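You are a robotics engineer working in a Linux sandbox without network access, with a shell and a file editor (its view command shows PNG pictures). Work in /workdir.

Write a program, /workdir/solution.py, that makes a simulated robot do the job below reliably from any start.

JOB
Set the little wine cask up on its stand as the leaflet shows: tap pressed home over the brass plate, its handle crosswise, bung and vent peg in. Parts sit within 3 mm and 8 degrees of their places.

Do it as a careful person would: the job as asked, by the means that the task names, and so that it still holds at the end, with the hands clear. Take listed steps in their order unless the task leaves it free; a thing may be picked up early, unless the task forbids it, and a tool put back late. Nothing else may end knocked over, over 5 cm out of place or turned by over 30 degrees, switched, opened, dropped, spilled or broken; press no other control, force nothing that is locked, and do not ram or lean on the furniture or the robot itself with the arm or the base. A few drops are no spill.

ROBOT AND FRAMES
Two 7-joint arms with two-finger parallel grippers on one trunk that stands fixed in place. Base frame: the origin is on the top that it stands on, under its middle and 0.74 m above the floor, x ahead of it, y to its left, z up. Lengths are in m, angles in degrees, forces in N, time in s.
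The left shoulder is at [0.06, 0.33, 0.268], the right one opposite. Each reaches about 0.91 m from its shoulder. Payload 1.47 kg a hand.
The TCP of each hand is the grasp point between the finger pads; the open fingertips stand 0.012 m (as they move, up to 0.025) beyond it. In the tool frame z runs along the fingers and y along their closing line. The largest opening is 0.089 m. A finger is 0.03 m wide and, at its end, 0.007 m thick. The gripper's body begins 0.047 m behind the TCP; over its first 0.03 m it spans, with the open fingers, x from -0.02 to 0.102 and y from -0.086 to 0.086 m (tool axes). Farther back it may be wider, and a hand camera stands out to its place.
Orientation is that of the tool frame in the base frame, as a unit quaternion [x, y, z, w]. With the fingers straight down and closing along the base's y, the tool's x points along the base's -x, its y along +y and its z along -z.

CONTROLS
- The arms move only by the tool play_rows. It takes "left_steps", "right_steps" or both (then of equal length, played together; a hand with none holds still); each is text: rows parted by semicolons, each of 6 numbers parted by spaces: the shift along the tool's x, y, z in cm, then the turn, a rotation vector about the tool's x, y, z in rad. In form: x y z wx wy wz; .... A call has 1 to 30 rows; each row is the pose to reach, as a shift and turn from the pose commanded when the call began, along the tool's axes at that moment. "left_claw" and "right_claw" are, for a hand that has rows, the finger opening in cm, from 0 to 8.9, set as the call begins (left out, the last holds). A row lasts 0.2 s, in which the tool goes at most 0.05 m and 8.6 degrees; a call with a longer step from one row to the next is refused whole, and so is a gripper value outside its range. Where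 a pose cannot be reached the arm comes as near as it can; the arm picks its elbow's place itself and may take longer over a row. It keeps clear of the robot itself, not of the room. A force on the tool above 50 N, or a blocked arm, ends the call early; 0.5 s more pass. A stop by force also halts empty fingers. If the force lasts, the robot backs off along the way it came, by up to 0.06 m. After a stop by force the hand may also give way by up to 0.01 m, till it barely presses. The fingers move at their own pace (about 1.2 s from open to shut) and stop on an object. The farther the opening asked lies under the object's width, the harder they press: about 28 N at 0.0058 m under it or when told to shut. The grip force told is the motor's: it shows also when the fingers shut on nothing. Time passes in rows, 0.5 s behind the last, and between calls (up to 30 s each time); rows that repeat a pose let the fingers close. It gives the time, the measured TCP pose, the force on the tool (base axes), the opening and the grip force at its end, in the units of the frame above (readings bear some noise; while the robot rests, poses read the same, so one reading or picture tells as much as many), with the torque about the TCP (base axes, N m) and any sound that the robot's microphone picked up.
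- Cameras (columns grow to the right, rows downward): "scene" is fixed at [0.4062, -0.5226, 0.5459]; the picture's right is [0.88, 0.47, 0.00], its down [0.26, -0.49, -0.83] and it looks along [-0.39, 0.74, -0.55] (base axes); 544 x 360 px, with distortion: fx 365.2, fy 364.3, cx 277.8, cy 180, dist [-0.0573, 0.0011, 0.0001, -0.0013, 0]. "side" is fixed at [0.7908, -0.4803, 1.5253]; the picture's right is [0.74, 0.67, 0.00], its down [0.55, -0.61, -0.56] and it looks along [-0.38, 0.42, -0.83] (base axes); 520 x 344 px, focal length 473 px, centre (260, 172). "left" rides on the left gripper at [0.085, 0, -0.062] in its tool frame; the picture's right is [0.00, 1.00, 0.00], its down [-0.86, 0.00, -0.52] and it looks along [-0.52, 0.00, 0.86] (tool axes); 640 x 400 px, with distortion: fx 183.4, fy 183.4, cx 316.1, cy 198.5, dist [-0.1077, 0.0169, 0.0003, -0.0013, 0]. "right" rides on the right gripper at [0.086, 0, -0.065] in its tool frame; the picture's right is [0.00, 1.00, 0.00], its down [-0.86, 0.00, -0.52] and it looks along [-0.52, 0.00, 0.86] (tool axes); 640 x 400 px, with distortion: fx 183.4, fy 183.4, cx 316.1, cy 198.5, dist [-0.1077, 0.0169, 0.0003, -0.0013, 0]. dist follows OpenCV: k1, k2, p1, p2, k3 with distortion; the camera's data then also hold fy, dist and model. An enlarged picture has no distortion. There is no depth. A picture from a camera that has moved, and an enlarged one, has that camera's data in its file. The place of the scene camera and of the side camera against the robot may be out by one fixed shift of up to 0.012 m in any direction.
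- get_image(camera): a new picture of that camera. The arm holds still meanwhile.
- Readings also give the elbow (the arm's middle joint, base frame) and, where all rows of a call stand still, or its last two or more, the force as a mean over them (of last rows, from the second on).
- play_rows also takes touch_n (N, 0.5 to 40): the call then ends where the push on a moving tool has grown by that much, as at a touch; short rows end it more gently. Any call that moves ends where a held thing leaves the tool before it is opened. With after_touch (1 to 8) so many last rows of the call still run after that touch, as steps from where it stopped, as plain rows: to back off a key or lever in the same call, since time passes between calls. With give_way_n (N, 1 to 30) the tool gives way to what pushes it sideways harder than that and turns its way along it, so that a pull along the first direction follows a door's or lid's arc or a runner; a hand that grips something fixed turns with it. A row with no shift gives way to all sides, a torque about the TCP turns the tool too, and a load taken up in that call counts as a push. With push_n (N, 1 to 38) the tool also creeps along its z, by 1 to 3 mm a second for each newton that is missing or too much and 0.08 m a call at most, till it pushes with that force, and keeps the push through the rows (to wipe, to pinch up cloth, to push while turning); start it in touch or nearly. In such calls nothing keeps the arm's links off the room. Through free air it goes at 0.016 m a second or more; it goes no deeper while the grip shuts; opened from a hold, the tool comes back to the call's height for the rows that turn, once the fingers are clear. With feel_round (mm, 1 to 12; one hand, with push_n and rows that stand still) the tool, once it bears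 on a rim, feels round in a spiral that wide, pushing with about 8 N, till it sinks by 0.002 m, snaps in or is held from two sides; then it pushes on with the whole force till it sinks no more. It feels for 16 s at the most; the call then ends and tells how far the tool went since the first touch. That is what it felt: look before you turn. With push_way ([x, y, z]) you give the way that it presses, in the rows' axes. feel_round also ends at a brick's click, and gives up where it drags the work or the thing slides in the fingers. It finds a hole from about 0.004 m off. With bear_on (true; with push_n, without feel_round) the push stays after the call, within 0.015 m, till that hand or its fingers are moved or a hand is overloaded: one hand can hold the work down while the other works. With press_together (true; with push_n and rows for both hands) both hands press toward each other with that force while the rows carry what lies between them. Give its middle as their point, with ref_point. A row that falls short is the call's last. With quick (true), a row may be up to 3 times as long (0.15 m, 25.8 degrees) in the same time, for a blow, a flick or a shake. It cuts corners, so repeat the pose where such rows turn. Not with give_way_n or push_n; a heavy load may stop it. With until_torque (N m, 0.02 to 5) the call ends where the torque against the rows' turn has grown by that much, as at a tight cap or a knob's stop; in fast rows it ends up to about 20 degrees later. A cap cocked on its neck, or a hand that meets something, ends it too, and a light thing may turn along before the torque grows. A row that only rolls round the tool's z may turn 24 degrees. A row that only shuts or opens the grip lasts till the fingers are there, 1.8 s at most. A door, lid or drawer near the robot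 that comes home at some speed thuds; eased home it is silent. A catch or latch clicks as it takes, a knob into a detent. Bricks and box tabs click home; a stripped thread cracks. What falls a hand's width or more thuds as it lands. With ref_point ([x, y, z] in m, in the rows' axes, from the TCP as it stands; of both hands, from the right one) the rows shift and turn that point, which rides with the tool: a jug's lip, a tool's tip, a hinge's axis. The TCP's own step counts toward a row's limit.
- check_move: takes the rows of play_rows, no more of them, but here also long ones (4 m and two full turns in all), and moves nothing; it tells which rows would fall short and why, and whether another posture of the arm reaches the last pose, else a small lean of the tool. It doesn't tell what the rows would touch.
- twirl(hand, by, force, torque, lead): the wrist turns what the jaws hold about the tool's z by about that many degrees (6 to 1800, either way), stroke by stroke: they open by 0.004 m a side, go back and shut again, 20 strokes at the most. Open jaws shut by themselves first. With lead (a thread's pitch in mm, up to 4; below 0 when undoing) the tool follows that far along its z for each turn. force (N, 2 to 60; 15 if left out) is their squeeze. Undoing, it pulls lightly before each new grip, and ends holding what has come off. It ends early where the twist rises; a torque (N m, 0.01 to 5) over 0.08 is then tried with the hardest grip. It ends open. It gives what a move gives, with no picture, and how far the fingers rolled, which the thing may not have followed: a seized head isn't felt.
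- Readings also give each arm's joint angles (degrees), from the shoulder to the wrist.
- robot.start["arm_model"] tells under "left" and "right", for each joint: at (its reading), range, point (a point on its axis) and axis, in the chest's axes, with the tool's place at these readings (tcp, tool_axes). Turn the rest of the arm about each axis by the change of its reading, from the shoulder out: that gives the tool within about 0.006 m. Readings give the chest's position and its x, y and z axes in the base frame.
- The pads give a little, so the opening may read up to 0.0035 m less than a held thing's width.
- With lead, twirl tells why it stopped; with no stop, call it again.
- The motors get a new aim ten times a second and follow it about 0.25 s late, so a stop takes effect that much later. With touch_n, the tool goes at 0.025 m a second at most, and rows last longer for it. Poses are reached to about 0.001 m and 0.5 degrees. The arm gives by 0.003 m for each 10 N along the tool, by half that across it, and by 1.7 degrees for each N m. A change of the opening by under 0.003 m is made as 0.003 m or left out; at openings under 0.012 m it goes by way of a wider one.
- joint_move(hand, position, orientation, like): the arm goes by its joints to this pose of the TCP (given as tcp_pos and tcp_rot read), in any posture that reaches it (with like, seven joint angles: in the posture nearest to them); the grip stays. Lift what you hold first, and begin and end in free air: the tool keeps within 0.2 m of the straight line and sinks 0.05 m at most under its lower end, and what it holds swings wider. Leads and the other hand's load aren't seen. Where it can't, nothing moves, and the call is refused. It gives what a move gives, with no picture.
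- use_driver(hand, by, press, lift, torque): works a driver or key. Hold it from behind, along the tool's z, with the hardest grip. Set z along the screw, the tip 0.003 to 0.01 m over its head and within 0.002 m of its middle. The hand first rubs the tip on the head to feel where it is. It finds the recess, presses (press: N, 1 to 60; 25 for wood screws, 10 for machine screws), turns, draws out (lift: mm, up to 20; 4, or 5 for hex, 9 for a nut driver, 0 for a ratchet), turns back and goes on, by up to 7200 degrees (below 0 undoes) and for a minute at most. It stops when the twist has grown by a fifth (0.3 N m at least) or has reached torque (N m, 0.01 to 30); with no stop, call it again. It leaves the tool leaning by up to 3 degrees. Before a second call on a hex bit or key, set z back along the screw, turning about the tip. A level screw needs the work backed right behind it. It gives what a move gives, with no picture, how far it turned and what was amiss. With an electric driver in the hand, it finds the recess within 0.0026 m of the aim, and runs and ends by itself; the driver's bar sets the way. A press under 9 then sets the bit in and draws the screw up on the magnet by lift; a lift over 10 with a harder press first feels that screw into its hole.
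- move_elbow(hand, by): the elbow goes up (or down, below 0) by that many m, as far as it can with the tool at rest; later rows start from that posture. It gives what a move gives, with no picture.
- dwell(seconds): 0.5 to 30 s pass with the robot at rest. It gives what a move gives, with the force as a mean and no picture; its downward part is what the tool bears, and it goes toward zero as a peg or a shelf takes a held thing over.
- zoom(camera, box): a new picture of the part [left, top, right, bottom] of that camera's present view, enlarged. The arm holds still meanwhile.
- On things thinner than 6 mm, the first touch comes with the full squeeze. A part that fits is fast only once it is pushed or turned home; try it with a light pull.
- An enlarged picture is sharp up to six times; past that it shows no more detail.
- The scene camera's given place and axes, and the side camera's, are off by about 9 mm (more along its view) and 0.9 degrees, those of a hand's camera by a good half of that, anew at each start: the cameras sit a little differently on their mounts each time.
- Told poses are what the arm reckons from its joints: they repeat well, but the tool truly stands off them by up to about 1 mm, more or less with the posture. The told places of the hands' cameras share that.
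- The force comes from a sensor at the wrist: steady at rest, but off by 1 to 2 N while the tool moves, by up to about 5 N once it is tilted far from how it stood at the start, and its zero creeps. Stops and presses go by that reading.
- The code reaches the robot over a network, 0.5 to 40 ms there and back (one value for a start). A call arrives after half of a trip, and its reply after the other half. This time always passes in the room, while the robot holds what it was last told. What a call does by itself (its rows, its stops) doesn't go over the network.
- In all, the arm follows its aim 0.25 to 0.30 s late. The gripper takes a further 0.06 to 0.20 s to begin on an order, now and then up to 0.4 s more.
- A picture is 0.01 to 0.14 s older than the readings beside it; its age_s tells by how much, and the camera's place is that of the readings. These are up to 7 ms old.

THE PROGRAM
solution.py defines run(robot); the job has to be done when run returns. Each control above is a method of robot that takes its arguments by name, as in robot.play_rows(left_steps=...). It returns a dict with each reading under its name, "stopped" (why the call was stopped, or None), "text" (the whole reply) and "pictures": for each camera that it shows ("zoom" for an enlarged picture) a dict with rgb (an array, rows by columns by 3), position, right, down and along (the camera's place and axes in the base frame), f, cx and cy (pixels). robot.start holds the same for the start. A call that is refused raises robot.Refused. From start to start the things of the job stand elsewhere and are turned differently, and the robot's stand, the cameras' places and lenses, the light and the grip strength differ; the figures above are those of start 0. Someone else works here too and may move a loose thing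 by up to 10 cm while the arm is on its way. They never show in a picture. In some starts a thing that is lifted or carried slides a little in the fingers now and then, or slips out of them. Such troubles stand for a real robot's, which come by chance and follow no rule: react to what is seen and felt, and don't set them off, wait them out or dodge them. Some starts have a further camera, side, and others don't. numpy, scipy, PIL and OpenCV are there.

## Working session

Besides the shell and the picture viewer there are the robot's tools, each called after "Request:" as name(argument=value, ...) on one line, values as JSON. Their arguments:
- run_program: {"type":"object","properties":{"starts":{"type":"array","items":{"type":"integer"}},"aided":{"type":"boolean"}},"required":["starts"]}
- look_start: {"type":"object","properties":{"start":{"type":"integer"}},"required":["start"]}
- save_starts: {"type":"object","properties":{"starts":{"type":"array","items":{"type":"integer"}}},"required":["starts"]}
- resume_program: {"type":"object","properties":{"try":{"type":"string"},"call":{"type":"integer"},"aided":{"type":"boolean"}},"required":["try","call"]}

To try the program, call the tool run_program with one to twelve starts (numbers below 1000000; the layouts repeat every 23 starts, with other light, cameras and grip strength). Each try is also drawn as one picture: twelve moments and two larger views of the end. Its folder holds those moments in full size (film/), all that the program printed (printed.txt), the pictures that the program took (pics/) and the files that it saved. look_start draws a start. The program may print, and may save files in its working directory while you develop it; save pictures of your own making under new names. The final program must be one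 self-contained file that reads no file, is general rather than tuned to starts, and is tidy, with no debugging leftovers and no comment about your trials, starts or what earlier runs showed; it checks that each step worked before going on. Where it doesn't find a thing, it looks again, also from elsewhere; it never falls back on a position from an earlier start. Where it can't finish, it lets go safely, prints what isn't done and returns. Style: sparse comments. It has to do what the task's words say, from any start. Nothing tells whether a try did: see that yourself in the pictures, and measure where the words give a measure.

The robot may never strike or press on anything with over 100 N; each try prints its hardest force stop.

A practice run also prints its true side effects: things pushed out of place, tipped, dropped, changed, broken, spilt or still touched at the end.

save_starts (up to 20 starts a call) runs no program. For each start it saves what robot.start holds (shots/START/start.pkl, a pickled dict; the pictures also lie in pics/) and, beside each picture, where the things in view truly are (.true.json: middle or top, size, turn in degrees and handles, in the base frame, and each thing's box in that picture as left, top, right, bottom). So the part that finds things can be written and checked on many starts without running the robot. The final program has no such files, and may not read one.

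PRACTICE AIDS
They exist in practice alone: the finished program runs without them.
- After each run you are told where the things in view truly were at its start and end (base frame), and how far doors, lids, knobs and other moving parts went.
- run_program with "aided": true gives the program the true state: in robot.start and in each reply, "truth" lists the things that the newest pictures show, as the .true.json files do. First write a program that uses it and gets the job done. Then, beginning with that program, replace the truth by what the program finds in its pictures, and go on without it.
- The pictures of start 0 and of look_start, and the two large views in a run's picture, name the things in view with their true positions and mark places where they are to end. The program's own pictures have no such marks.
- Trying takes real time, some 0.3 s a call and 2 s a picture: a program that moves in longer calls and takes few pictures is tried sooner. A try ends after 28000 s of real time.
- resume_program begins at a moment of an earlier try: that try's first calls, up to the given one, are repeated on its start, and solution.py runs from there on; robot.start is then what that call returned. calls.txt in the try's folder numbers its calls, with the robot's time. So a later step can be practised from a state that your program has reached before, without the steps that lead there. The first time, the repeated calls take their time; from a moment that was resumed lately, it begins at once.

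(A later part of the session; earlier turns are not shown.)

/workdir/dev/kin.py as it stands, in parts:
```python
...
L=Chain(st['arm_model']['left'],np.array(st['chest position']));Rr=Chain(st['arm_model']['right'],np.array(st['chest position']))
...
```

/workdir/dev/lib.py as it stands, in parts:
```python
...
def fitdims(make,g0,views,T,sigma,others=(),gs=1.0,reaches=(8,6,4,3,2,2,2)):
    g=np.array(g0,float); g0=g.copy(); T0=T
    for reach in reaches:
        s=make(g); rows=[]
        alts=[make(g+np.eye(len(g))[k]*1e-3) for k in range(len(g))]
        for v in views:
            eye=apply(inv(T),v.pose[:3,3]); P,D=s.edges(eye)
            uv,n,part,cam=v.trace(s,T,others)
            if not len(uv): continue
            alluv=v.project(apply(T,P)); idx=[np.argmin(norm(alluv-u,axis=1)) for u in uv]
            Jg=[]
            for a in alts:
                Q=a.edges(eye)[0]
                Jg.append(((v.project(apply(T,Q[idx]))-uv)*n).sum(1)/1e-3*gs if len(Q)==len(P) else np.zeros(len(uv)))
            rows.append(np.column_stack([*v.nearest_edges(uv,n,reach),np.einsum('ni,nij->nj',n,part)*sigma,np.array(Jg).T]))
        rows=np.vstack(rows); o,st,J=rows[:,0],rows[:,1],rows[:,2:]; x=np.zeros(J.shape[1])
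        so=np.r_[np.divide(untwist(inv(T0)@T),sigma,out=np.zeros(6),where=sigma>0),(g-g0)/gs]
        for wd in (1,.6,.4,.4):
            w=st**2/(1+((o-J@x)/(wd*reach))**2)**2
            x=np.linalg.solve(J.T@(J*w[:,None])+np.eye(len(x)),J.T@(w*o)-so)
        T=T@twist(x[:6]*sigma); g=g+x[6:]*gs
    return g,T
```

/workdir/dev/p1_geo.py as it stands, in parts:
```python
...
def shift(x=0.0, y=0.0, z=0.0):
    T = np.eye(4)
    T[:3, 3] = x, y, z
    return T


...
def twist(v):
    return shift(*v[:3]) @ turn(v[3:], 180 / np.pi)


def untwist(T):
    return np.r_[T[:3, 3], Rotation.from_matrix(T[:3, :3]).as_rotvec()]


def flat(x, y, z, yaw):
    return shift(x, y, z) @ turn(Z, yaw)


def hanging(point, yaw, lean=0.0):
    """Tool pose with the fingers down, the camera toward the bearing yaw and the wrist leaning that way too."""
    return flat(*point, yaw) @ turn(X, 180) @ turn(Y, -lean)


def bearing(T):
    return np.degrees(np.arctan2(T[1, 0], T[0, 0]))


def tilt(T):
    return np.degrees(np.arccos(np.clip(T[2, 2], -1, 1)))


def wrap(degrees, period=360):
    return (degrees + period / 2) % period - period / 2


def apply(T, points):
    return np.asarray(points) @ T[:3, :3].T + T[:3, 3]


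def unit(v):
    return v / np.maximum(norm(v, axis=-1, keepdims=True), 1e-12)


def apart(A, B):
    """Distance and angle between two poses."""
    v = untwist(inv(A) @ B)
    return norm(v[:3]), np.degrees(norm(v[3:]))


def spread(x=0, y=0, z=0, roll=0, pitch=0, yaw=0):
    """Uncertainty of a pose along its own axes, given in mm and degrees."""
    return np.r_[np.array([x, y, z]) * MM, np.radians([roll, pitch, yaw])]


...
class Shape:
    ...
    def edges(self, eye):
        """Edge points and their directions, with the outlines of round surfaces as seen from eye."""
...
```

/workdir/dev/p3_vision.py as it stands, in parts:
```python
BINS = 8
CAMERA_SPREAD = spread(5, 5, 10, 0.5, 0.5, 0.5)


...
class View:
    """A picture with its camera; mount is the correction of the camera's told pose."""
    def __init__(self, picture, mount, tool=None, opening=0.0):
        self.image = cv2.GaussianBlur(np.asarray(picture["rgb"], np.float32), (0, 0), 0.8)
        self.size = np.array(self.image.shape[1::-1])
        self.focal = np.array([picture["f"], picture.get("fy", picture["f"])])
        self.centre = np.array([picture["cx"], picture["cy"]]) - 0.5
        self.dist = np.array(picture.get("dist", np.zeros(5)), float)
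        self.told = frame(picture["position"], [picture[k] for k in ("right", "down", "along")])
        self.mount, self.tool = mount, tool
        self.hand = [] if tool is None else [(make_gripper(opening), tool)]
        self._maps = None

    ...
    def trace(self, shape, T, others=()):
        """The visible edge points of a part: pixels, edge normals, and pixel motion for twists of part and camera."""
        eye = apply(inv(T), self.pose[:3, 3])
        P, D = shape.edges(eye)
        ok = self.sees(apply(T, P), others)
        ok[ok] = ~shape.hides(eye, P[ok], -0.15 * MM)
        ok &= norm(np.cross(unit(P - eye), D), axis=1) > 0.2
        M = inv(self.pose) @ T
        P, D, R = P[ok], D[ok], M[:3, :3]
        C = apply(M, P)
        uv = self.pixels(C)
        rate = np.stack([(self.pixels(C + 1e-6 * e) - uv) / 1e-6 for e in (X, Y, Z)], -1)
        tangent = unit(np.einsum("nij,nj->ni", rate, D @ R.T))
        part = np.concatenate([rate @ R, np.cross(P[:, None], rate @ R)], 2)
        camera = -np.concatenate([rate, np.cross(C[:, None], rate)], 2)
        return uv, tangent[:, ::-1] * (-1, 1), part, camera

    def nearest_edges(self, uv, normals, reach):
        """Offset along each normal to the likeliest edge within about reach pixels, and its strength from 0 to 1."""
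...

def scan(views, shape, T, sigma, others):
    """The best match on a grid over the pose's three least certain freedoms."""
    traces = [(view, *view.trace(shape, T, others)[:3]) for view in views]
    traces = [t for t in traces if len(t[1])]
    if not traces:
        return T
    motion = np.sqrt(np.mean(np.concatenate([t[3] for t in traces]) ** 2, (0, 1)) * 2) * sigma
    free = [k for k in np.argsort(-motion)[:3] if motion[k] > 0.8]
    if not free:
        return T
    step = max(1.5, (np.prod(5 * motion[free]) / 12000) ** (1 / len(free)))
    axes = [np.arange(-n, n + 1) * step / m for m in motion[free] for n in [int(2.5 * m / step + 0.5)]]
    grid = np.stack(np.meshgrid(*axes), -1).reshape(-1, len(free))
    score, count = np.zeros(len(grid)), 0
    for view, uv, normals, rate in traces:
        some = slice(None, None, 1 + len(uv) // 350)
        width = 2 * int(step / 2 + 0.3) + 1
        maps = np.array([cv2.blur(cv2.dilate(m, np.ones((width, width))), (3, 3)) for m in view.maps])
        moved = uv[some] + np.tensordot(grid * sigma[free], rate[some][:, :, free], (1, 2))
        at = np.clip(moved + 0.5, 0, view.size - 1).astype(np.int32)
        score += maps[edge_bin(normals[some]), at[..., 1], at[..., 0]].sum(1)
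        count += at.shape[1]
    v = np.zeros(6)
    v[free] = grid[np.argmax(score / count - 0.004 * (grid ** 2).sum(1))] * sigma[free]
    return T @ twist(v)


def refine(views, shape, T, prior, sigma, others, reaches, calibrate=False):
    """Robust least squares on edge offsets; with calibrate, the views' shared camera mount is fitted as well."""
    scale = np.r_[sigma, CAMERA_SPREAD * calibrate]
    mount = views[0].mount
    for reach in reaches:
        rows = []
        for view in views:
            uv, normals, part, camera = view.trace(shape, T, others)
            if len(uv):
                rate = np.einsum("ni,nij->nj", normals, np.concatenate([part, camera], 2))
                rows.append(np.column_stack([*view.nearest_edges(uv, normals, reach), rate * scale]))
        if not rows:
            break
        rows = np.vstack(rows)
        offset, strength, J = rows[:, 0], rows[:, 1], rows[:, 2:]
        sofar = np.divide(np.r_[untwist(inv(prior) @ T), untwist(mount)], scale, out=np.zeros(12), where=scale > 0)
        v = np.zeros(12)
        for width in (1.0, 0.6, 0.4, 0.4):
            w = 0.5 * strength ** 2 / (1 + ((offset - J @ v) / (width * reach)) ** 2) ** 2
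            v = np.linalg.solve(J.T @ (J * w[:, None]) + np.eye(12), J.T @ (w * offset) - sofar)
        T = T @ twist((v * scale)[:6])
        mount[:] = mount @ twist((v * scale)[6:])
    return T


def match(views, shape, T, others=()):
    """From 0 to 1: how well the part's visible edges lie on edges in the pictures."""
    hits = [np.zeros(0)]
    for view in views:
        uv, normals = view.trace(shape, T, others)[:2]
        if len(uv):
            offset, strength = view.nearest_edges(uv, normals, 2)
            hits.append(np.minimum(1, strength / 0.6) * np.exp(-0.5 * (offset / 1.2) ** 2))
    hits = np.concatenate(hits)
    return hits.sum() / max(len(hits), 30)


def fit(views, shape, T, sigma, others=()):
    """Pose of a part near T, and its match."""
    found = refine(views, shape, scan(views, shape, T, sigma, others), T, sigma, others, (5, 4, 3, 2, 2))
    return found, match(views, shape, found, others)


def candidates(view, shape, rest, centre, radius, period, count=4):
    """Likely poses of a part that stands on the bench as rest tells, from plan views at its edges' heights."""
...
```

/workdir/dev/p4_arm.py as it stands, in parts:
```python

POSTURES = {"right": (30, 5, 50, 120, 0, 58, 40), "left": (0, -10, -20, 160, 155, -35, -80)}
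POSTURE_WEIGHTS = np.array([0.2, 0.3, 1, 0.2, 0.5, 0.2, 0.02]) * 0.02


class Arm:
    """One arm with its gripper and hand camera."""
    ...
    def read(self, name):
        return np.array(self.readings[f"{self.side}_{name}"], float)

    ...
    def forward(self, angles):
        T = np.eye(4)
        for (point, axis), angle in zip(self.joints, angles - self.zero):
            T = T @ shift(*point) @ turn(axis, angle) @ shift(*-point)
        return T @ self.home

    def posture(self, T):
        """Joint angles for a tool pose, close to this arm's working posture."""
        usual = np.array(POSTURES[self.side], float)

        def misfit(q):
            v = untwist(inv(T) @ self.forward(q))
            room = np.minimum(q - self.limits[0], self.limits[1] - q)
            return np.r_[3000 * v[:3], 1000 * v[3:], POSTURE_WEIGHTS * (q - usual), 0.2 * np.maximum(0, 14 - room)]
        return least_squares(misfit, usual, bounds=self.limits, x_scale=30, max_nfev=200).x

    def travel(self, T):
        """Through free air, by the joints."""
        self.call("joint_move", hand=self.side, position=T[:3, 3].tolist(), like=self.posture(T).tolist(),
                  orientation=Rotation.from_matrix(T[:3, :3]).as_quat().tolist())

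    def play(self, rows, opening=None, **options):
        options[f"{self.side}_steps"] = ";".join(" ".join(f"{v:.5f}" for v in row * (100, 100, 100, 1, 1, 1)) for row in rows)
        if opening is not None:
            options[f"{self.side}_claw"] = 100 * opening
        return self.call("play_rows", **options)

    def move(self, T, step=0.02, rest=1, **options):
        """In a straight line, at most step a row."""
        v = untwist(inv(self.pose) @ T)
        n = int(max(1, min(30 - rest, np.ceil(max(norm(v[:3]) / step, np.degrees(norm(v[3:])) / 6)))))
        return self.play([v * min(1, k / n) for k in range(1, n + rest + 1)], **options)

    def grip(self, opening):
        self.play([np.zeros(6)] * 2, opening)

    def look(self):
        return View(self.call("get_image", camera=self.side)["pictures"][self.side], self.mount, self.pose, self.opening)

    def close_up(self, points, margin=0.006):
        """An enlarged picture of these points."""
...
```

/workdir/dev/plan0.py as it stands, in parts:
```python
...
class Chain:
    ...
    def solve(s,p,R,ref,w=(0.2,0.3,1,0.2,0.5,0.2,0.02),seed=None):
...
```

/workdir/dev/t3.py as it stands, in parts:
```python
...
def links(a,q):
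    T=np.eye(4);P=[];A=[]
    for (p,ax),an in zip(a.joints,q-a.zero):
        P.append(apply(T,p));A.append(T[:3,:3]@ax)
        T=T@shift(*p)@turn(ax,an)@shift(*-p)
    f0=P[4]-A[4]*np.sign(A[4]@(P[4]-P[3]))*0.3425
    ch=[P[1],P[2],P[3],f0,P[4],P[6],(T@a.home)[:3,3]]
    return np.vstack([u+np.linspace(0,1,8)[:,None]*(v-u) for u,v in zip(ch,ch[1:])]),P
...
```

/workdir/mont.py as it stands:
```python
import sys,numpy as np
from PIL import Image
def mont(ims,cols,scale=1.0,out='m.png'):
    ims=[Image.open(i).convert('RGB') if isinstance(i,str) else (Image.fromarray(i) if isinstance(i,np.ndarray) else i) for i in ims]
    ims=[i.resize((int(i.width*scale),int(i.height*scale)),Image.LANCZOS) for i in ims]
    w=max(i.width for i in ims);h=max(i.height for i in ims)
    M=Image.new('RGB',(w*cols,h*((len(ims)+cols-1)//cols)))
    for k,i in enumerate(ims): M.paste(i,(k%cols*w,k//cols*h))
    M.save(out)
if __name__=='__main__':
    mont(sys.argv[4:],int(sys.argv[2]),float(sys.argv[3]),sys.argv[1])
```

```bash
cd /workdir && python3 - <<'E'
s=open('/workdir/dev/p3_vision.py').read()
s=s.replace("CAMERA_SPREAD = spread(5, 5, 10, 0.5, 0.5, 0.5)\n","")
s=s.replace('''"""The visible edge points of a part: pixels, edge normals, and pixel motion for twists of part and camera."""''','''"""The visible edge points of a part: pixels, edge normals, and pixel motion for twists of the part."""''')
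s=s.replace('''        part = np.concatenate([rate @ R, np.cross(P[:, None], rate @ R)], 2)
        camera = -np.concatenate([rate, np.cross(C[:, None], rate)], 2)
        return uv, tangent[:, ::-1] * (-1, 1), part, camera
''','''        return uv, tangent[:, ::-1] * (-1, 1), np.concatenate([rate @ R, np.cross(P[:, None], rate @ R)], 2)
''')
s=s.replace("*view.trace(shape, T, others)[:3])","*view.trace(shape, T, others))")
a=s.index("def refine("); b=s.index("def match(")
s=s[:a]+'''def refine(views, shape, T, prior, sigma, others, reaches=(5, 4, 3, 2, 2)):
    """Robust least squares on the offsets of the edges."""
    for reach in reaches:
        rows = [np.zeros((0, 8))]
        for view in views:
            uv, normals, rate = view.trace(shape, T, others)
            if len(uv):
                rows.append(np.column_stack([*view.nearest_edges(uv, normals, reach),
                                             np.einsum("ni,nij->nj", normals, rate) * sigma]))
        rows = np.vstack(rows)
        offset, strength, J = rows[:, 0], rows[:, 1], rows[:, 2:]
        sofar = np.divide(untwist(inv(prior) @ T), sigma, out=np.zeros(6), where=sigma > 0)
        v = np.zeros(6)
        for width in (1.0, 0.6, 0.4, 0.4):
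            w = 0.5 * strength ** 2 / (1 + ((offset - J @ v) / (width * reach)) ** 2) ** 2
            v = np.linalg.solve(J.T @ (J * w[:, None]) + np.eye(6), J.T @ (w * offset) - sofar)
        T = T @ twist(v * sigma)
    return T


'''+s[b:]
s=s.replace("T, sigma, others, (5, 4, 3, 2, 2))","T, sigma, others)")
s+='''

def camera_mount(sightings, shape):
    """Mount correction that reconciles (view, fitted pose) pairs of one part on the bench; the part's pose, the misfit."""
    marks = shape.points[::8]
    seen = [apply(inv(view.pose) @ T, marks) for view, T in sightings]
    first = sightings[0][1]

    def part(v):
        return flat(first[0, 3] + v[6], first[1, 3] + v[7], 0, bearing(first) + np.degrees(v[8]))

    def misfit(v):
        rows = []
        for (view, _), C in zip(sightings, seen):
            D = apply(inv(view.told @ twist(v[:6])) @ part(v), marks)
            rows.append((unit(D) - unit(C)) * norm(C, axis=1, keepdims=True) / MM)
        return np.r_[np.concatenate(rows).ravel(), v[:6] / spread(5, 5, 10, 0.5, 0.5, 0.5)]
    best = least_squares(misfit, np.zeros(9), x_scale=0.01)
    return twist(best.x[:6]), part(best.x), np.sqrt(3 * np.mean(best.fun[:-6] ** 2)) * MM
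'''
open('/workdir/dev/p3_vision.py','w').write(s)
s=open('/workdir/dev/lib.py').read()
s=s.replace("uv,n,part,cam=v.trace","uv,n,part=v.trace")
open('/workdir/dev/lib.py','w').write(s)
s=open('/workdir/dev/p4_arm.py').read()
s=s.replace('''POSTURES = {"right": (30, 5, 50, 120, 0, 58, 40), "left": (0, -10, -20, 160, 155, -35, -80)}
POSTURE_WEIGHTS = np.array([0.2, 0.3, 1, 0.2, 0.5, 0.2, 0.02]) * 0.02
''','''POSTURES = {"right": (40, 0, 40, 130, 0, 58, 40), "left": (0, -10, -20, 160, 155, -35, -80)}
POSTURE_WEIGHTS = np.array([0.3, 0.3, 0.5, 0.1, 1, 0.1, 0.01]) * 0.02
''')
s=s.replace("0.2 * np.maximum(0, 14 - room)]","0.2 * np.maximum(0, 5 - room)]")
s=s.replace('''        return least_squares(misfit, usual, bounds=self.limits, x_scale=30, max_nfev=200).x''','''        seed = usual.copy()
        seed[6] = np.clip(wrap(usual[6] + bearing(inv(self.forward(usual)) @ T)), -170, 170)
        return least_squares(misfit, seed, bounds=self.limits, x_scale=30, max_nfev=100).x''')
open('/workdir/dev/p4_arm.py','w').write(s)
E
cat > dev/t4.py <<'E'
from t3 import *
def show(a,L_):
  for p,yaw,lean in L_:
    T=hanging(p,yaw,lean);t=time.time();q=a.posture(T);L,P=links(a,q)
    d=np.hypot(L[:,0]-(0.025-0.18*L[:,2]),L[:,1]+.005).min()
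    print(p,yaw,lean,q.round(0),np.round(apart(T,a.forward(q)),3),'pole %.3f'%d,'elbow',P[3].round(2),'%.2fs'%(time.time()-t))
show(Arm(None,'right',dict(st)),[((.09,-.12,.05),-90,-12),((.09,-.12,.12),-90,-12),((.09,-.12,.05),-90,0),((.14,-.12,.05),-90,-12),((.21,-.12,.05),-90,-12),((.3,-.1,.03),90,0),((.22,-.17,.03),-90,0),((.2,.08,.06),0,-12),((.2,.08,.06),180,0),((.2,.18,.06),-28,0),((.01,.15,.133),0,0),((.01,.15,.22),0,0),((.06,.15,.22),0,0),((.2,.12,.18),0,0),((.16,0,.22),0,0),((.2,0,.25),90,0),((.2,0,.25),180,0),((.35,-.2,.25),0,0)])
show(Arm(None,'left',dict(st)),[((.3,.6,.25),90,0),((.2,.5,.2),0,0),((.18,.373,.055),80,15),((.175,.42,.05),90,0),((.175,.525,.05),90,0),((.22,.2,.1),80,15),((.22,.2,.1),110,15),((.22,.2,.1),55,15),((.22,.12,.2),90,0),((.22,.12,.2),-40,0),((.22,.12,.2),150,0),((.22,.12,.2),0,0)])
E
cd dev && python3 t4.py
```

```text
(0.09, -0.12, 0.05) -90 -12 [ 64. -22.  23. 169.  10.  44. 166.] [0. 0.] pole 0.131 elbow [ 0.01 -0.38  0.56] 0.15s
(0.09, -0.12, 0.12) -90 -12 [ 65. -36.  19. 165.  10.  63. 164.] [0. 0.] pole 0.140 elbow [-0.01 -0.44  0.53] 0.18s
(0.09, -0.12, 0.05) -90 0 [ 65. -34.  26. 179.  26.  35. 156.] [0. 0.] pole 0.137 elbow [-0.01 -0.44  0.54] 0.14s
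(0.14, -0.12, 0.05) -90 -12 [ 49. -20.  26. 168.   7.  42. 157.] [0. 0.] pole 0.169 elbow [ 0.01 -0.36  0.56] 0.10s
(0.21, -0.12, 0.05) -90 -12 [ 29. -14.  32. 162.   2.  40. 148.] [0. 0.] pole 0.226 elbow [ 0.02 -0.32  0.56] 0.06s
(0.3, -0.1, 0.03) 90 0 [ 13.  -0.  30. 157.   1.  23. -47.] [0. 0.] pole 0.296 elbow [ 0.1  -0.29  0.56] 0.04s
(0.22, -0.17, 0.03) -90 0 [ 36. -22.  13. 178.  12.  24. 127.] [0. 0.] pole 0.260 elbow [ 0.   -0.36  0.56] 0.11s
(0.2, 0.08, 0.06) 0 -12 [ 58.   9.  16. 138. -27.  32.  97.] [0. 0.] pole 0.187 elbow [ 0.1  -0.24  0.55] 0.09s
(0.2, 0.08, 0.06) 180 0 [  44.   11.   27.  136.   -9.   34. -102.] [0. 0.] pole 0.204 elbow [ 0.12 -0.24  0.55] 0.08s
(0.2, 0.18, 0.06) -28 0 [ 59.  25.  17. 114. -11.  42. 110.] [0. 0.] pole 0.226 elbow [ 0.14 -0.18  0.51] 0.16s
(0.01, 0.15, 0.133) 0 0 [ 61.  11.  36. 122.  -9.  49. 102.] [0. 0.] pole 0.094 elbow [ 0.08 -0.23  0.55] 0.09s
(0.01, 0.15, 0.22) 0 0 [ 54.   4.  43. 115.  -3.  62.  98.] [0. 0.] pole 0.098 elbow [ 0.07 -0.26  0.56] 0.07s
(0.06, 0.15, 0.22) 0 0 [ 49.   3.  42. 115.  -3.  62.  92.] [0. 0.] pole 0.132 elbow [ 0.07 -0.26  0.56] 0.04s
(0.2, 0.12, 0.18) 0 0 [ 36.   4.  37. 121.  -3.  56.  75.] [0. 0.] pole 0.223 elbow [ 0.09 -0.27  0.56] 0.03s
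(0.16, 0, 0.22) 0 0 [ 50. -26.  21. 141.  10.  63.  64.] [0. 0.] pole 0.175 elbow [-0.01 -0.38  0.55] 0.12s
(0.2, 0, 0.25) 90 0 [ 42. -24.  21. 135.   9.  68. -31.] [0. 0.] pole 0.220 elbow [-0.01 -0.37  0.56] 0.09s
(0.2, 0, 0.25) 180 0 [  42.  -24.   21.  135.    9.   68. -121.] [0. 0.] pole 0.220 elbow [-0.01 -0.37  0.56] 0.09s
(0.35, -0.2, 0.25) 0 0 [ 11. -32.  11. 142.   6.  70.  18.] [0. 0.] pole 0.320 elbow [-0.05 -0.34  0.54] 0.02s
(0.3, 0.6, 0.25) 90 0 [  67.  -30.  -92.  107.  149.  -75. -106.] [0.    0.001] pole 0.345 elbow [0.05 0.49 0.52] 0.14s
(0.2, 0.5, 0.2) 0 0 [  1. -24. -39. 140. 163. -60. 154.] [0. 0.] pole 0.338 elbow [-0.02  0.36  0.55] 0.17s
(0.18, 0.373, 0.055) 80 15 [  48.  -27.  -75.  161.  157.  -37. -103.] [0. 0.] pole 0.345 elbow [0.02 0.46 0.53] 0.05s
(0.175, 0.42, 0.05) 90 0 [   7.  -15.  -36.  165.  162.  -29. -102.] [0. 0.] pole 0.345 elbow [0.03 0.36 0.56] 0.11s
(0.175, 0.525, 0.05) 90 0 [  43.  -18.  -91.  151.  146.  -34. -108.] [0. 0.] pole 0.345 elbow [0.03 0.43 0.55] 0.03s
(0.22, 0.2, 0.1) 80 15 [ 89. -27. -56. 155. 165. -36. -53.] [0. 0.] pole 0.296 elbow [0.1  0.44 0.54] 0.07s
(0.22, 0.2, 0.1) 110 15 [ 73. -28. -35. 160. 164. -31. -18.] [0. 0.] pole 0.296 elbow [0.06 0.43 0.55] 0.03s
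(0.22, 0.2, 0.1) 55 15 [105. -29. -70. 151. 161. -41. -73.] [0. 0.] pole 0.296 elbow [0.14 0.44 0.53] 0.11s
(0.22, 0.12, 0.2) 90 0 [102. -12. -43. 131. 170. -58. -25.] [0. 0.] pole 0.263 elbow [0.1  0.35 0.56] 0.03s
(0.22, 0.12, 0.2) -40 0 [ 76. -12. -35. 133. 175. -57. 175.] [0.066 9.181] pole 0.325 elbow [0.09 0.35 0.56] 0.04s
(0.22, 0.12, 0.2) 150 0 [102. -12. -43. 131. 170. -58.  35.] [0. 0.] pole 0.263 elbow [0.1  0.35 0.56] 0.07s
(0.22, 0.12, 0.2) 0 0 [-175.  -69.  -70.  133.  121.  -95.  -38.] [0.081 5.865] pole 0.145 elbow [0.32 0.26 0.39] 0.05s
```

```bash
cd /workdir && python3 - <<'E'
s=open('/workdir/dev/p4_arm.py').read()
a=s.index("        usual = np.array(POSTURES"); b=s.index("    def travel(")
s=s[:a]+'''        usual = np.array(POSTURES[self.side], float)

        def misfit(q, margin):
            v = untwist(inv(T) @ self.forward(q))
            room = np.minimum(q - self.limits[0], self.limits[1] - q)
            return np.r_[3000 * v[:3], 1000 * v[3:], POSTURE_WEIGHTS * (q - usual), 0.2 * np.maximum(0, margin - room)]
        q = usual.copy()
        q[6] += bearing(inv(self.forward(usual)) @ T)
        for margin in (np.r_[[6] * 6, -720], 6):
            q = least_squares(misfit, q, args=(margin,), x_scale=30, max_nfev=60).x
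            q[6] = wrap(q[6])
        return q

'''+s[b:]
s=s.replace("[0.3, 0.3, 0.5, 0.1, 1, 0.1, 0.01]","[0.3, 0.3, 0.5, 0.1, 1, 0.1, 0]")
open('/workdir/dev/p4_arm.py','w').write(s)
E
cd dev && python3 t4.py | cut -c1-130
cat > /workdir/dev/dbg.py <<'E'


# ---------------- development hooks (not part of the final program) ----------------
import pickle, base64, time as _time
np.set_printoptions(precision=2, suppress=True, linewidth=200)
_n = [0]
def fmt(T): return '(%.1f %.1f %.1f | yaw %.2f tilt %.2f)' % (*(T[:3, 3] * 1000), bearing(T), tilt(T))
def tw(T):
    v = untwist(T); return '[%.2f %.2f %.2f | %.2f %.2f %.2f]' % (*(v[:3] * 1000), *np.degrees(v[3:]))
def log(*a):
    with open('log.txt', 'a') as f: print(*a, file=f)
_call = Arm.call
def _logged(self, control, **args):
    try:
        r = _call(self, control, **args)
    except Exception as e:
        log('   REFUSED', self.side, control, str(e)[:300]); raise
    _n[0] += 1
    if control in ('zoom', 'get_image'): return r
    o = {k: v for k, v in args.items() if not k.endswith('steps') and k not in ('hand', 'like', 'orientation', 'position')}
    log('   #%d t=%.1f' % (_n[0], r['time']), self.side[0], control[:5], o, fmt(self.pose), 'F', self.read('ft_force'), 'M', self.read('wrist_torque'),
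        'op %.1f/%.0fN' % (self.opening * 1000, self.read('grip_force')), r.get('stopped') or '',
        self.read('joint angles').round(0) if control == 'joint_move' else '')
    for k in ('short', 'sound', 'heard', 'click', 'thud', 'felt', 'slid'):
        if k in r['text']:
            i = r['text'].index(k); log('      text:', r['text'][max(0, i - 100):i + 160].replace('\n', ' / ')); break
    return r
Arm.call = _logged
_view = View.__init__
def _keep(self, picture, *a, **k):
    _view(self, picture, *a, **k); self.picture = picture; self.n = _n[0]
View.__init__ = _keep
_fit = fit
_k = [0]
def fit(views, shape, T, sigma, others=()):
    found, m = _fit(views, shape, T, sigma, others)
    _k[0] += 1
    log('  fit%03d' % _k[0], shape.name, 'views', [v.n for v in views], fmt(found), 'm %.2f' % m, 'moved', tw(inv(T) @ found))
    for j, v in enumerate(views[-2:]):
        im = np.ascontiguousarray(np.asarray(v.picture['rgb'])[:, :, ::-1]).copy()
        uv, n = v.trace(shape, found, others)[:2]
        if len(uv):
            o, st = v.nearest_edges(uv, n, 2)
            for u, a, b in zip(uv, o, st):
                cv2.circle(im, tuple(int(round(c * 16)) for c in u), 16, (0, 255, 0) if abs(a) < 1.2 and b > .3 else (255, 0, 255), -1, cv2.LINE_AA, 4)
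        cv2.putText(im, '%d %s %.2f' % (_k[0], shape.name, m), (5, 392), 0, .6, (0, 255, 255), 2)
        cv2.imwrite('fit%03d_%d.jpg' % (_k[0], j), im, [1, 88])
    with open('fits.pkl', 'ab') as f:
        pickle.dump((_k[0], [(v.n, v.mount.copy(), v.tool, v.opening) for v in views], shape.name, T, sigma, [(s.name, P) for s, P in others], found, m), f)
    return found, m
E
cat > /workdir/dev/e2.py <<'E'


def run(robot):
    readings = dict(robot.start)
    left, right = Arm(robot, "left", readings), Arm(robot, "right", readings)
    left.travel(hanging((0.3, 0.6, 0.25), 90))
    right.travel(hanging((0.16, 0, 0.22), 0))
    wide = right.look()
    T, m = max((fit([wide], BASE, T, spread(3, 3, 8, .5, .5, 2)) for T in candidates(wide, BASE, np.eye(4), (0.18, 0.05), 0.25, 360)), key=lambda r: r[1])
    sightings = []
    for yaw, z in ((-60, .12), (20, .19), (100, .12), (180, .16)):
        right.travel(hanging((T[0, 3], T[1, 3], z), yaw) @ shift(-0.055, 0, 0))
        view = right.close_up(apply(T, BASE.points))
        F, m = fit([view], BASE, T, spread(8, 8, 8, .5, .5, 1))
        sightings.append((view, F))
    right.mount[:], base, err = camera_mount(sightings, BASE)
    print('mount', tw(right.mount), fmt(base), err)
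    for view, _ in sightings:
        print(fmt(fit([view], BASE, base, spread(1, 1, 1, .3, .3, .5))[0]))
    for shape, c, per in ((RACK, (0.18, -0.05), 180), (RAIL, (0.18, -0.05), 180)):
        r = [fit([wide], shape, T, spread(2, 2, .5, .2, .2, 3)) for T in candidates(wide, shape, np.eye(4), c, 0.25, per)]
        print(shape.name, [(fmt(T), round(m, 2)) for T, m in r])
    # fine positioning test
    goal = hanging((base[0, 3], base[1, 3] - 0.01, 0.09), 0, -12)
    right.travel(goal); right.grip(0.0)
    print('travel err', tw(inv(goal) @ right.pose))
    aim = goal
    def step(d, n=1, hold=1, **kw):
        nonlocal aim
        v = np.r_[np.array(d[:3]) * MM, np.radians(d[3:] or [0, 0, 0])]
        right.play([v * k / n for k in list(range(1, n + 1)) + [n] * hold], **kw); aim = aim @ twist(v)
        print(d, n, hold, kw, 'err', tw(inv(aim) @ right.pose), right.read('ft_force'), readings['stopped'])
    for k in range(2): step([0, 0, 0])
    for k in range(5): step([.3, 0, 0])
    for k in range(4): step([0, -.5, 0])
    for k in range(3): step([0, .2, 0], 1, 4)
    for k in range(3): step([0, 0, 0, 0, 0, .3])
    for k in range(3): step([0, 0, 2])
    for k in range(4): step([0, 0, 10 * (-1) ** k], 2)
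    for k in range(4): step([0, 0, 10 * (-1) ** k], 10, 3)
    for k in range(3):
        right.move(goal); print('move', tw(inv(goal) @ right.pose))
    down = shift(0, 0, -0.06) @ goal
    right.move(down, step=0.003, rest=0, touch_n=3); print(fmt(right.pose), right.read('ft_force'), readings['text'][-500:])
    aim = right.pose
    step([0, 0, 0]); step([0, 0, 1]); step([0, 0, 1]); step([0, 0, -10])
    right.move(shift(0, 0, -0.012) @ right.pose, step=0.0007, rest=0, touch_n=2); print(fmt(right.pose), right.read('ft_force'))
    aim = right.pose
    step([0, 0, 0], 1, 5, push_n=8); print(readings['text'][-300:])
    aim = right.pose
    step([0, 0, 0]); step([0, 0, -30], 2)
    print({k: type(v).__name__ for k, v in readings.items()})
E
cd /workdir && sed -i 's/        self.mount, self.tool = mount, tool/        self.mount, self.tool, self.opening = mount, tool, opening/' dev/p3_vision.py && cat > build.sh <<'E'
#!/bin/bash
# usage: build.sh final | dev [extra files]
cd /workdir/dev
if [ "$1" = final ]; then cat p[1-9]_*.py > ../solution.py
elif [ "$1" = dev ]; then shift; cat p[1-9]_*.py dbg.py "$@" > ../solution.py
fi
python3 -m py_compile ../solution.py && wc -l ../solution.py
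E
chmod +x build.sh && ./build.sh dev e2.py
```

```text
(0.09, -0.12, 0.05) -90 -12 [ 64. -22.  23. 169.  10.  44. 166.] [0. 0.] pole 0.131 elbow [ 0.01 -0.38  0.56] 0.02s
(0.09, -0.12, 0.12) -90 -12 [ 65. -36.  19. 165.  10.  63. 164.] [0. 0.] pole 0.140 elbow [-0.01 -0.44  0.53] 0.02s
(0.09, -0.12, 0.05) -90 0 [ 60. -36.  34. 179.  33.  37. 151.] [0. 0.] pole 0.137 elbow [-0.03 -0.43  0.53] 0.03s
(0.14, -0.12, 0.05) -90 -12 [ 49. -20.  26. 168.   7.  42. 157.] [0. 0.] pole 0.169 elbow [ 0.01 -0.36  0.56] 0.02s
(0.21, -0.12, 0.05) -90 -12 [ 29. -14.  32. 162.   2.  40. 148.] [0. 0.] pole 0.226 elbow [ 0.02 -0.32  0.56] 0.02s
(0.3, -0.1, 0.03) 90 0 [ 13.  -0.  30. 157.   1.  23. -47.] [0. 0.] pole 0.296 elbow [ 0.1  -0.29  0.56] 0.02s
(0.22, -0.17, 0.03) -90 0 [ 33. -22.  18. 177.  16.  24. 125.] [0. 0.] pole 0.260 elbow [-0.   -0.35  0.56] 0.03s
(0.2, 0.08, 0.06) 0 -12 [ 58.   9.  16. 138. -27.  32.  97.] [0. 0.] pole 0.187 elbow [ 0.1  -0.24  0.55] 0.02s
(0.2, 0.08, 0.06) 180 0 [  44.   11.   27.  136.   -9.   34. -102.] [0. 0.] pole 0.204 elbow [ 0.12 -0.24  0.55] 0.02s
(0.2, 0.18, 0.06) -28 0 [ 59.  25.  17. 114. -11.  42. 110.] [0. 0.] pole 0.226 elbow [ 0.14 -0.18  0.51] 0.02s
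(0.01, 0.15, 0.133) 0 0 [ 61.  11.  36. 122.  -9.  49. 102.] [0. 0.] pole 0.094 elbow [ 0.08 -0.23  0.55] 0.02s
(0.01, 0.15, 0.22) 0 0 [ 54.   4.  43. 115.  -3.  62.  98.] [0. 0.] pole 0.098 elbow [ 0.07 -0.26  0.56] 0.02s
(0.06, 0.15, 0.22) 0 0 [ 49.   3.  42. 115.  -3.  62.  92.] [0. 0.] pole 0.132 elbow [ 0.07 -0.26  0.56] 0.02s
(0.2, 0.12, 0.18) 0 0 [ 36.   4.  37. 121.  -3.  56.  75.] [0. 0.] pole 0.223 elbow [ 0.09 -0.27  0.56] 0.02s
(0.16, 0, 0.22) 0 0 [ 50. -26.  21. 141.  10.  63.  64.] [0. 0.] pole 0.175 elbow [-0.01 -0.38  0.55] 0.02s
(0.2, 0, 0.25) 90 0 [ 42. -24.  21. 135.   9.  68. -31.] [0. 0.] pole 0.220 elbow [-0.01 -0.37  0.56] 0.02s
(0.2, 0, 0.25) 180 0 [  42.  -24.   21.  135.    9.   68. -121.] [0. 0.] pole 0.220 elbow [-0.01 -0.37  0.56] 0.02s
(0.35, -0.2, 0.25) 0 0 [ 11. -32.  11. 142.   6.  70.  18.] [0. 0.] pole 0.320 elbow [-0.05 -0.34  0.54] 0.02s
(0.3, 0.6, 0.25) 90 0 [ -96.   12.   55.  104.  170.  -69. -128.] [0. 0.] pole 0.345 elbow [0.09 0.42 0.55] 0.09s
(0.2, 0.5, 0.2) 0 0 [  1. -24. -39. 140. 163. -60. 154.] [0. 0.] pole 0.338 elbow [-0.02  0.36  0.55] 0.02s
(0.18, 0.373, 0.055) 80 15 [  48.  -27.  -75.  161.  157.  -37. -103.] [0. 0.] pole 0.345 elbow [0.02 0.46 0.53] 0.07s
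(0.175, 0.42, 0.05) 90 0 [   7.  -15.  -36.  165.  162.  -29. -102.] [0. 0.] pole 0.345 elbow [0.03 0.36 0.56] 0.02s
(0.175, 0.525, 0.05) 90 0 [-118.    6.   62.  148.  170.  -30. -137.] [0. 0.] pole 0.345 elbow [0.08 0.4  0.56] 0.06s
(0.22, 0.2, 0.1) 80 15 [ 89. -27. -56. 155. 165. -36. -53.] [0. 0.] pole 0.296 elbow [0.1  0.44 0.54] 0.02s
(0.22, 0.2, 0.1) 110 15 [ 73. -28. -35. 160. 164. -31. -18.] [0. 0.] pole 0.296 elbow [0.06 0.43 0.55] 0.02s
(0.22, 0.2, 0.1) 55 15 [105. -29. -70. 151. 161. -41. -73.] [0. 0.] pole 0.296 elbow [0.14 0.44 0.53] 0.02s
(0.22, 0.12, 0.2) 90 0 [105. -13. -46. 131. 169. -58. -24.] [0. 0.] pole 0.263 elbow [0.1  0.35 0.56] 0.02s
(0.22, 0.12, 0.2) -40 0 [ 105.  -13.  -46.  131.  169.  -58. -154.] [0. 0.] pole 0.263 elbow [0.1  0.35 0.56] 0.04s
(0.22, 0.12, 0.2) 150 0 [105. -13. -46. 131. 169. -58.  36.] [0. 0.] pole 0.263 elbow [0.1  0.35 0.56] 0.04s
(0.22, 0.12, 0.2) 0 0 [ 105.  -13.  -46.  131.  169.  -58. -114.] [0. 0.] pole 0.263 elbow [0.1  0.35 0.56] 0.02s
733 ../solution.py
```

Request:
run_program(starts=[4])

```text
start 4: the program ran to its end; ended at 88 s after 53 calls; force stops 0; side effects: none; picture: runs/010_start4/film.png
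truly, at the start (base frame, m): cask stand base middle [0.174, 0.126, 0.01], turned 83.0 degrees; cask saddle middle [0.16, -0.12, 0.034], turned 90.0 degrees; cask saddle middle [0.09, -0.12, 0.034], turned 90.0 degrees; notched rail middle [0.221, -0.121, 0.01], turned 82.0 degrees; little wine cask middle [0.01, 0.15, 0.07], turned 180.0 degrees; tap handle middle [0.175, 0.42, 0.02], turned -180.0 degrees; wooden bung middle [0.175, 0.475, 0.018], turned 90.0 degrees; vent peg middle [0.175, 0.525, 0.019], turned 90.0 degrees; brass tap middle [0.175, 0.345, 0.022], turned -180.0 degrees
truly, at the end (base frame, m): cask stand base middle [0.174, 0.126, 0.01], turned 83.0 degrees; cask saddle middle [0.16, -0.12, 0.034], turned 90.0 degrees; cask saddle middle [0.09, -0.12, 0.034], turned 90.0 degrees; notched rail middle [0.221, -0.121, 0.01], turned 82.0 degrees; little wine cask middle [0.01, 0.15, 0.07], turned 180.0 degrees; tap handle middle [0.175, 0.42, 0.02], turned -180.0 degrees; wooden bung middle [0.175, 0.475, 0.018], turned 90.0 degrees; vent peg middle [0.175, 0.525, 0.019], turned 90.0 degrees; brass tap middle [0.175, 0.345, 0.022], turned -180.0 degrees; leaflet middle [-0.193, 0.208, 0.133], turned 100.0 degrees
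0.44 | 0.23 -0.07 0.02]
move [0.41 -0.69 -0.12 | 0.23 -0.07 0.02]
(173.9 114.8 46.7 | yaw 0.15 tilt 167.82) [-0.4 -0.3  0.7] orque: [0.03, -0.02, 0.01]
right_opening: 0.0
right_grip_force: 22.3
right_joint angles: [60.1, 16.2, 18.8, 131.4, -31.0, 34.8, 103.9]
right_elbow: [0.11, -0.209, 0.5359]
right joints allow a turn about the tool's z of: [80.0, -300.0]
chest position: [-0.0001, 0.0, 0.2681]
chest axes: [[1.0, 0.0, 0.0], [0.0, 1.0, 0.0], [0.0, 0.0, 1.0]]
stopped in row 17 (right hand): the force on the tool changed by as much as was asked; the commanded pose now lies on the row's line, as far along as the tool got
[0, 0, 0] 1 1 {} err [0.00 -0.10 -0.00 | 0.11 0.00 0.01] [-2.  -3.2  8.1] None
[0, 0, 1] 1 1 {} err [-0.02 -0.30 -0.90 | 0.11 0.00 0.01] [-0.3 -0.7  2.9] None
[0, 0, 1] 1 1 {} err [-0.02 -0.30 -1.90 | 0.00 -0.00 0.00] [-0.6 -2.3  5.5] None
[0, 0, -10] 1 1 {} err [-0.63 0.44 -0.01 | 0.11 0.00 0.01] [0.1 0.1 0. ] None
(172.1 114.5 46.6 | yaw 0.14 tilt 167.82) [-0.4 -0.2  0.3]
[0, 0, 0] 1 5 {'push_n': 8} err [0.00 -0.30 -0.00 | 0.00 -0.11 -0.00] [-0.8 -3.7  7.7] None
ing: 0.0
right_grip_force: 22.2
right_joint angles: [60.2, 16.2, 18.9, 131.5, -31.0, 34.9, 104.0]
right_elbow: [0.11, -0.209, 0.5361]
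right joints allow a turn about the tool's z of: [80.0, -300.0]
chest position: [-0.0001, 0.0, 0.2681]
chest axes: [[1.0, 0.0, 0.0], [0.0, 1.0, 0.0], [0.0, 0.0, 1.0]]
[0, 0, 0] 1 1 {} err [0.00 -0.00 0.00 | 0.00 0.00 0.00] [-1.1 -4.   7.8] None
[0, 0, -30] 2 1 {} err [-0.32 0.20 3.24 | -0.00 0.11 0.00] [-0.3  0.1 -0.4] None
{'stopped': 'NoneType', 'text': 'str', 'time': 'float', 'left_tcp_pos': 'list', 'left_tcp_rot': 'list', 'left_ft_force': 'list', 'left_wrist_torque': 'list', 'left_opening': 'float', 'left_grip_force': 'float', 'left_joint angles': 'list', 'left_elbow': 'list', 'right_tcp_pos': 'list', 'right_tcp_rot': 'list', 'right_ft_force': 'list', 'right_wrist_torque': 'list', 'right_opening': 'float', 'right_grip_force': 'float', 'right_joint angles': 'list', 'right_elbow': 'list', 'chest position': 'list', 'chest axes': 'list', 'pictures': 'dict', 'arm_model': 'dict', 'taken': 'str', '1.34 times; it has an f, cx and cy of its own': 'str', '1.91 times; it has an f, cx and cy of its own': 'str', '2.40 times; it has an f, cx and cy of its own': 'str', 'left_mean force': 'list', 'right_mean force': 'list', "right joints allow a turn about the tool's z of": 'list', 'stopped in row 17 (right hand)': 'str', 'stopped in row 14 (right hand)': 'str'}
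```

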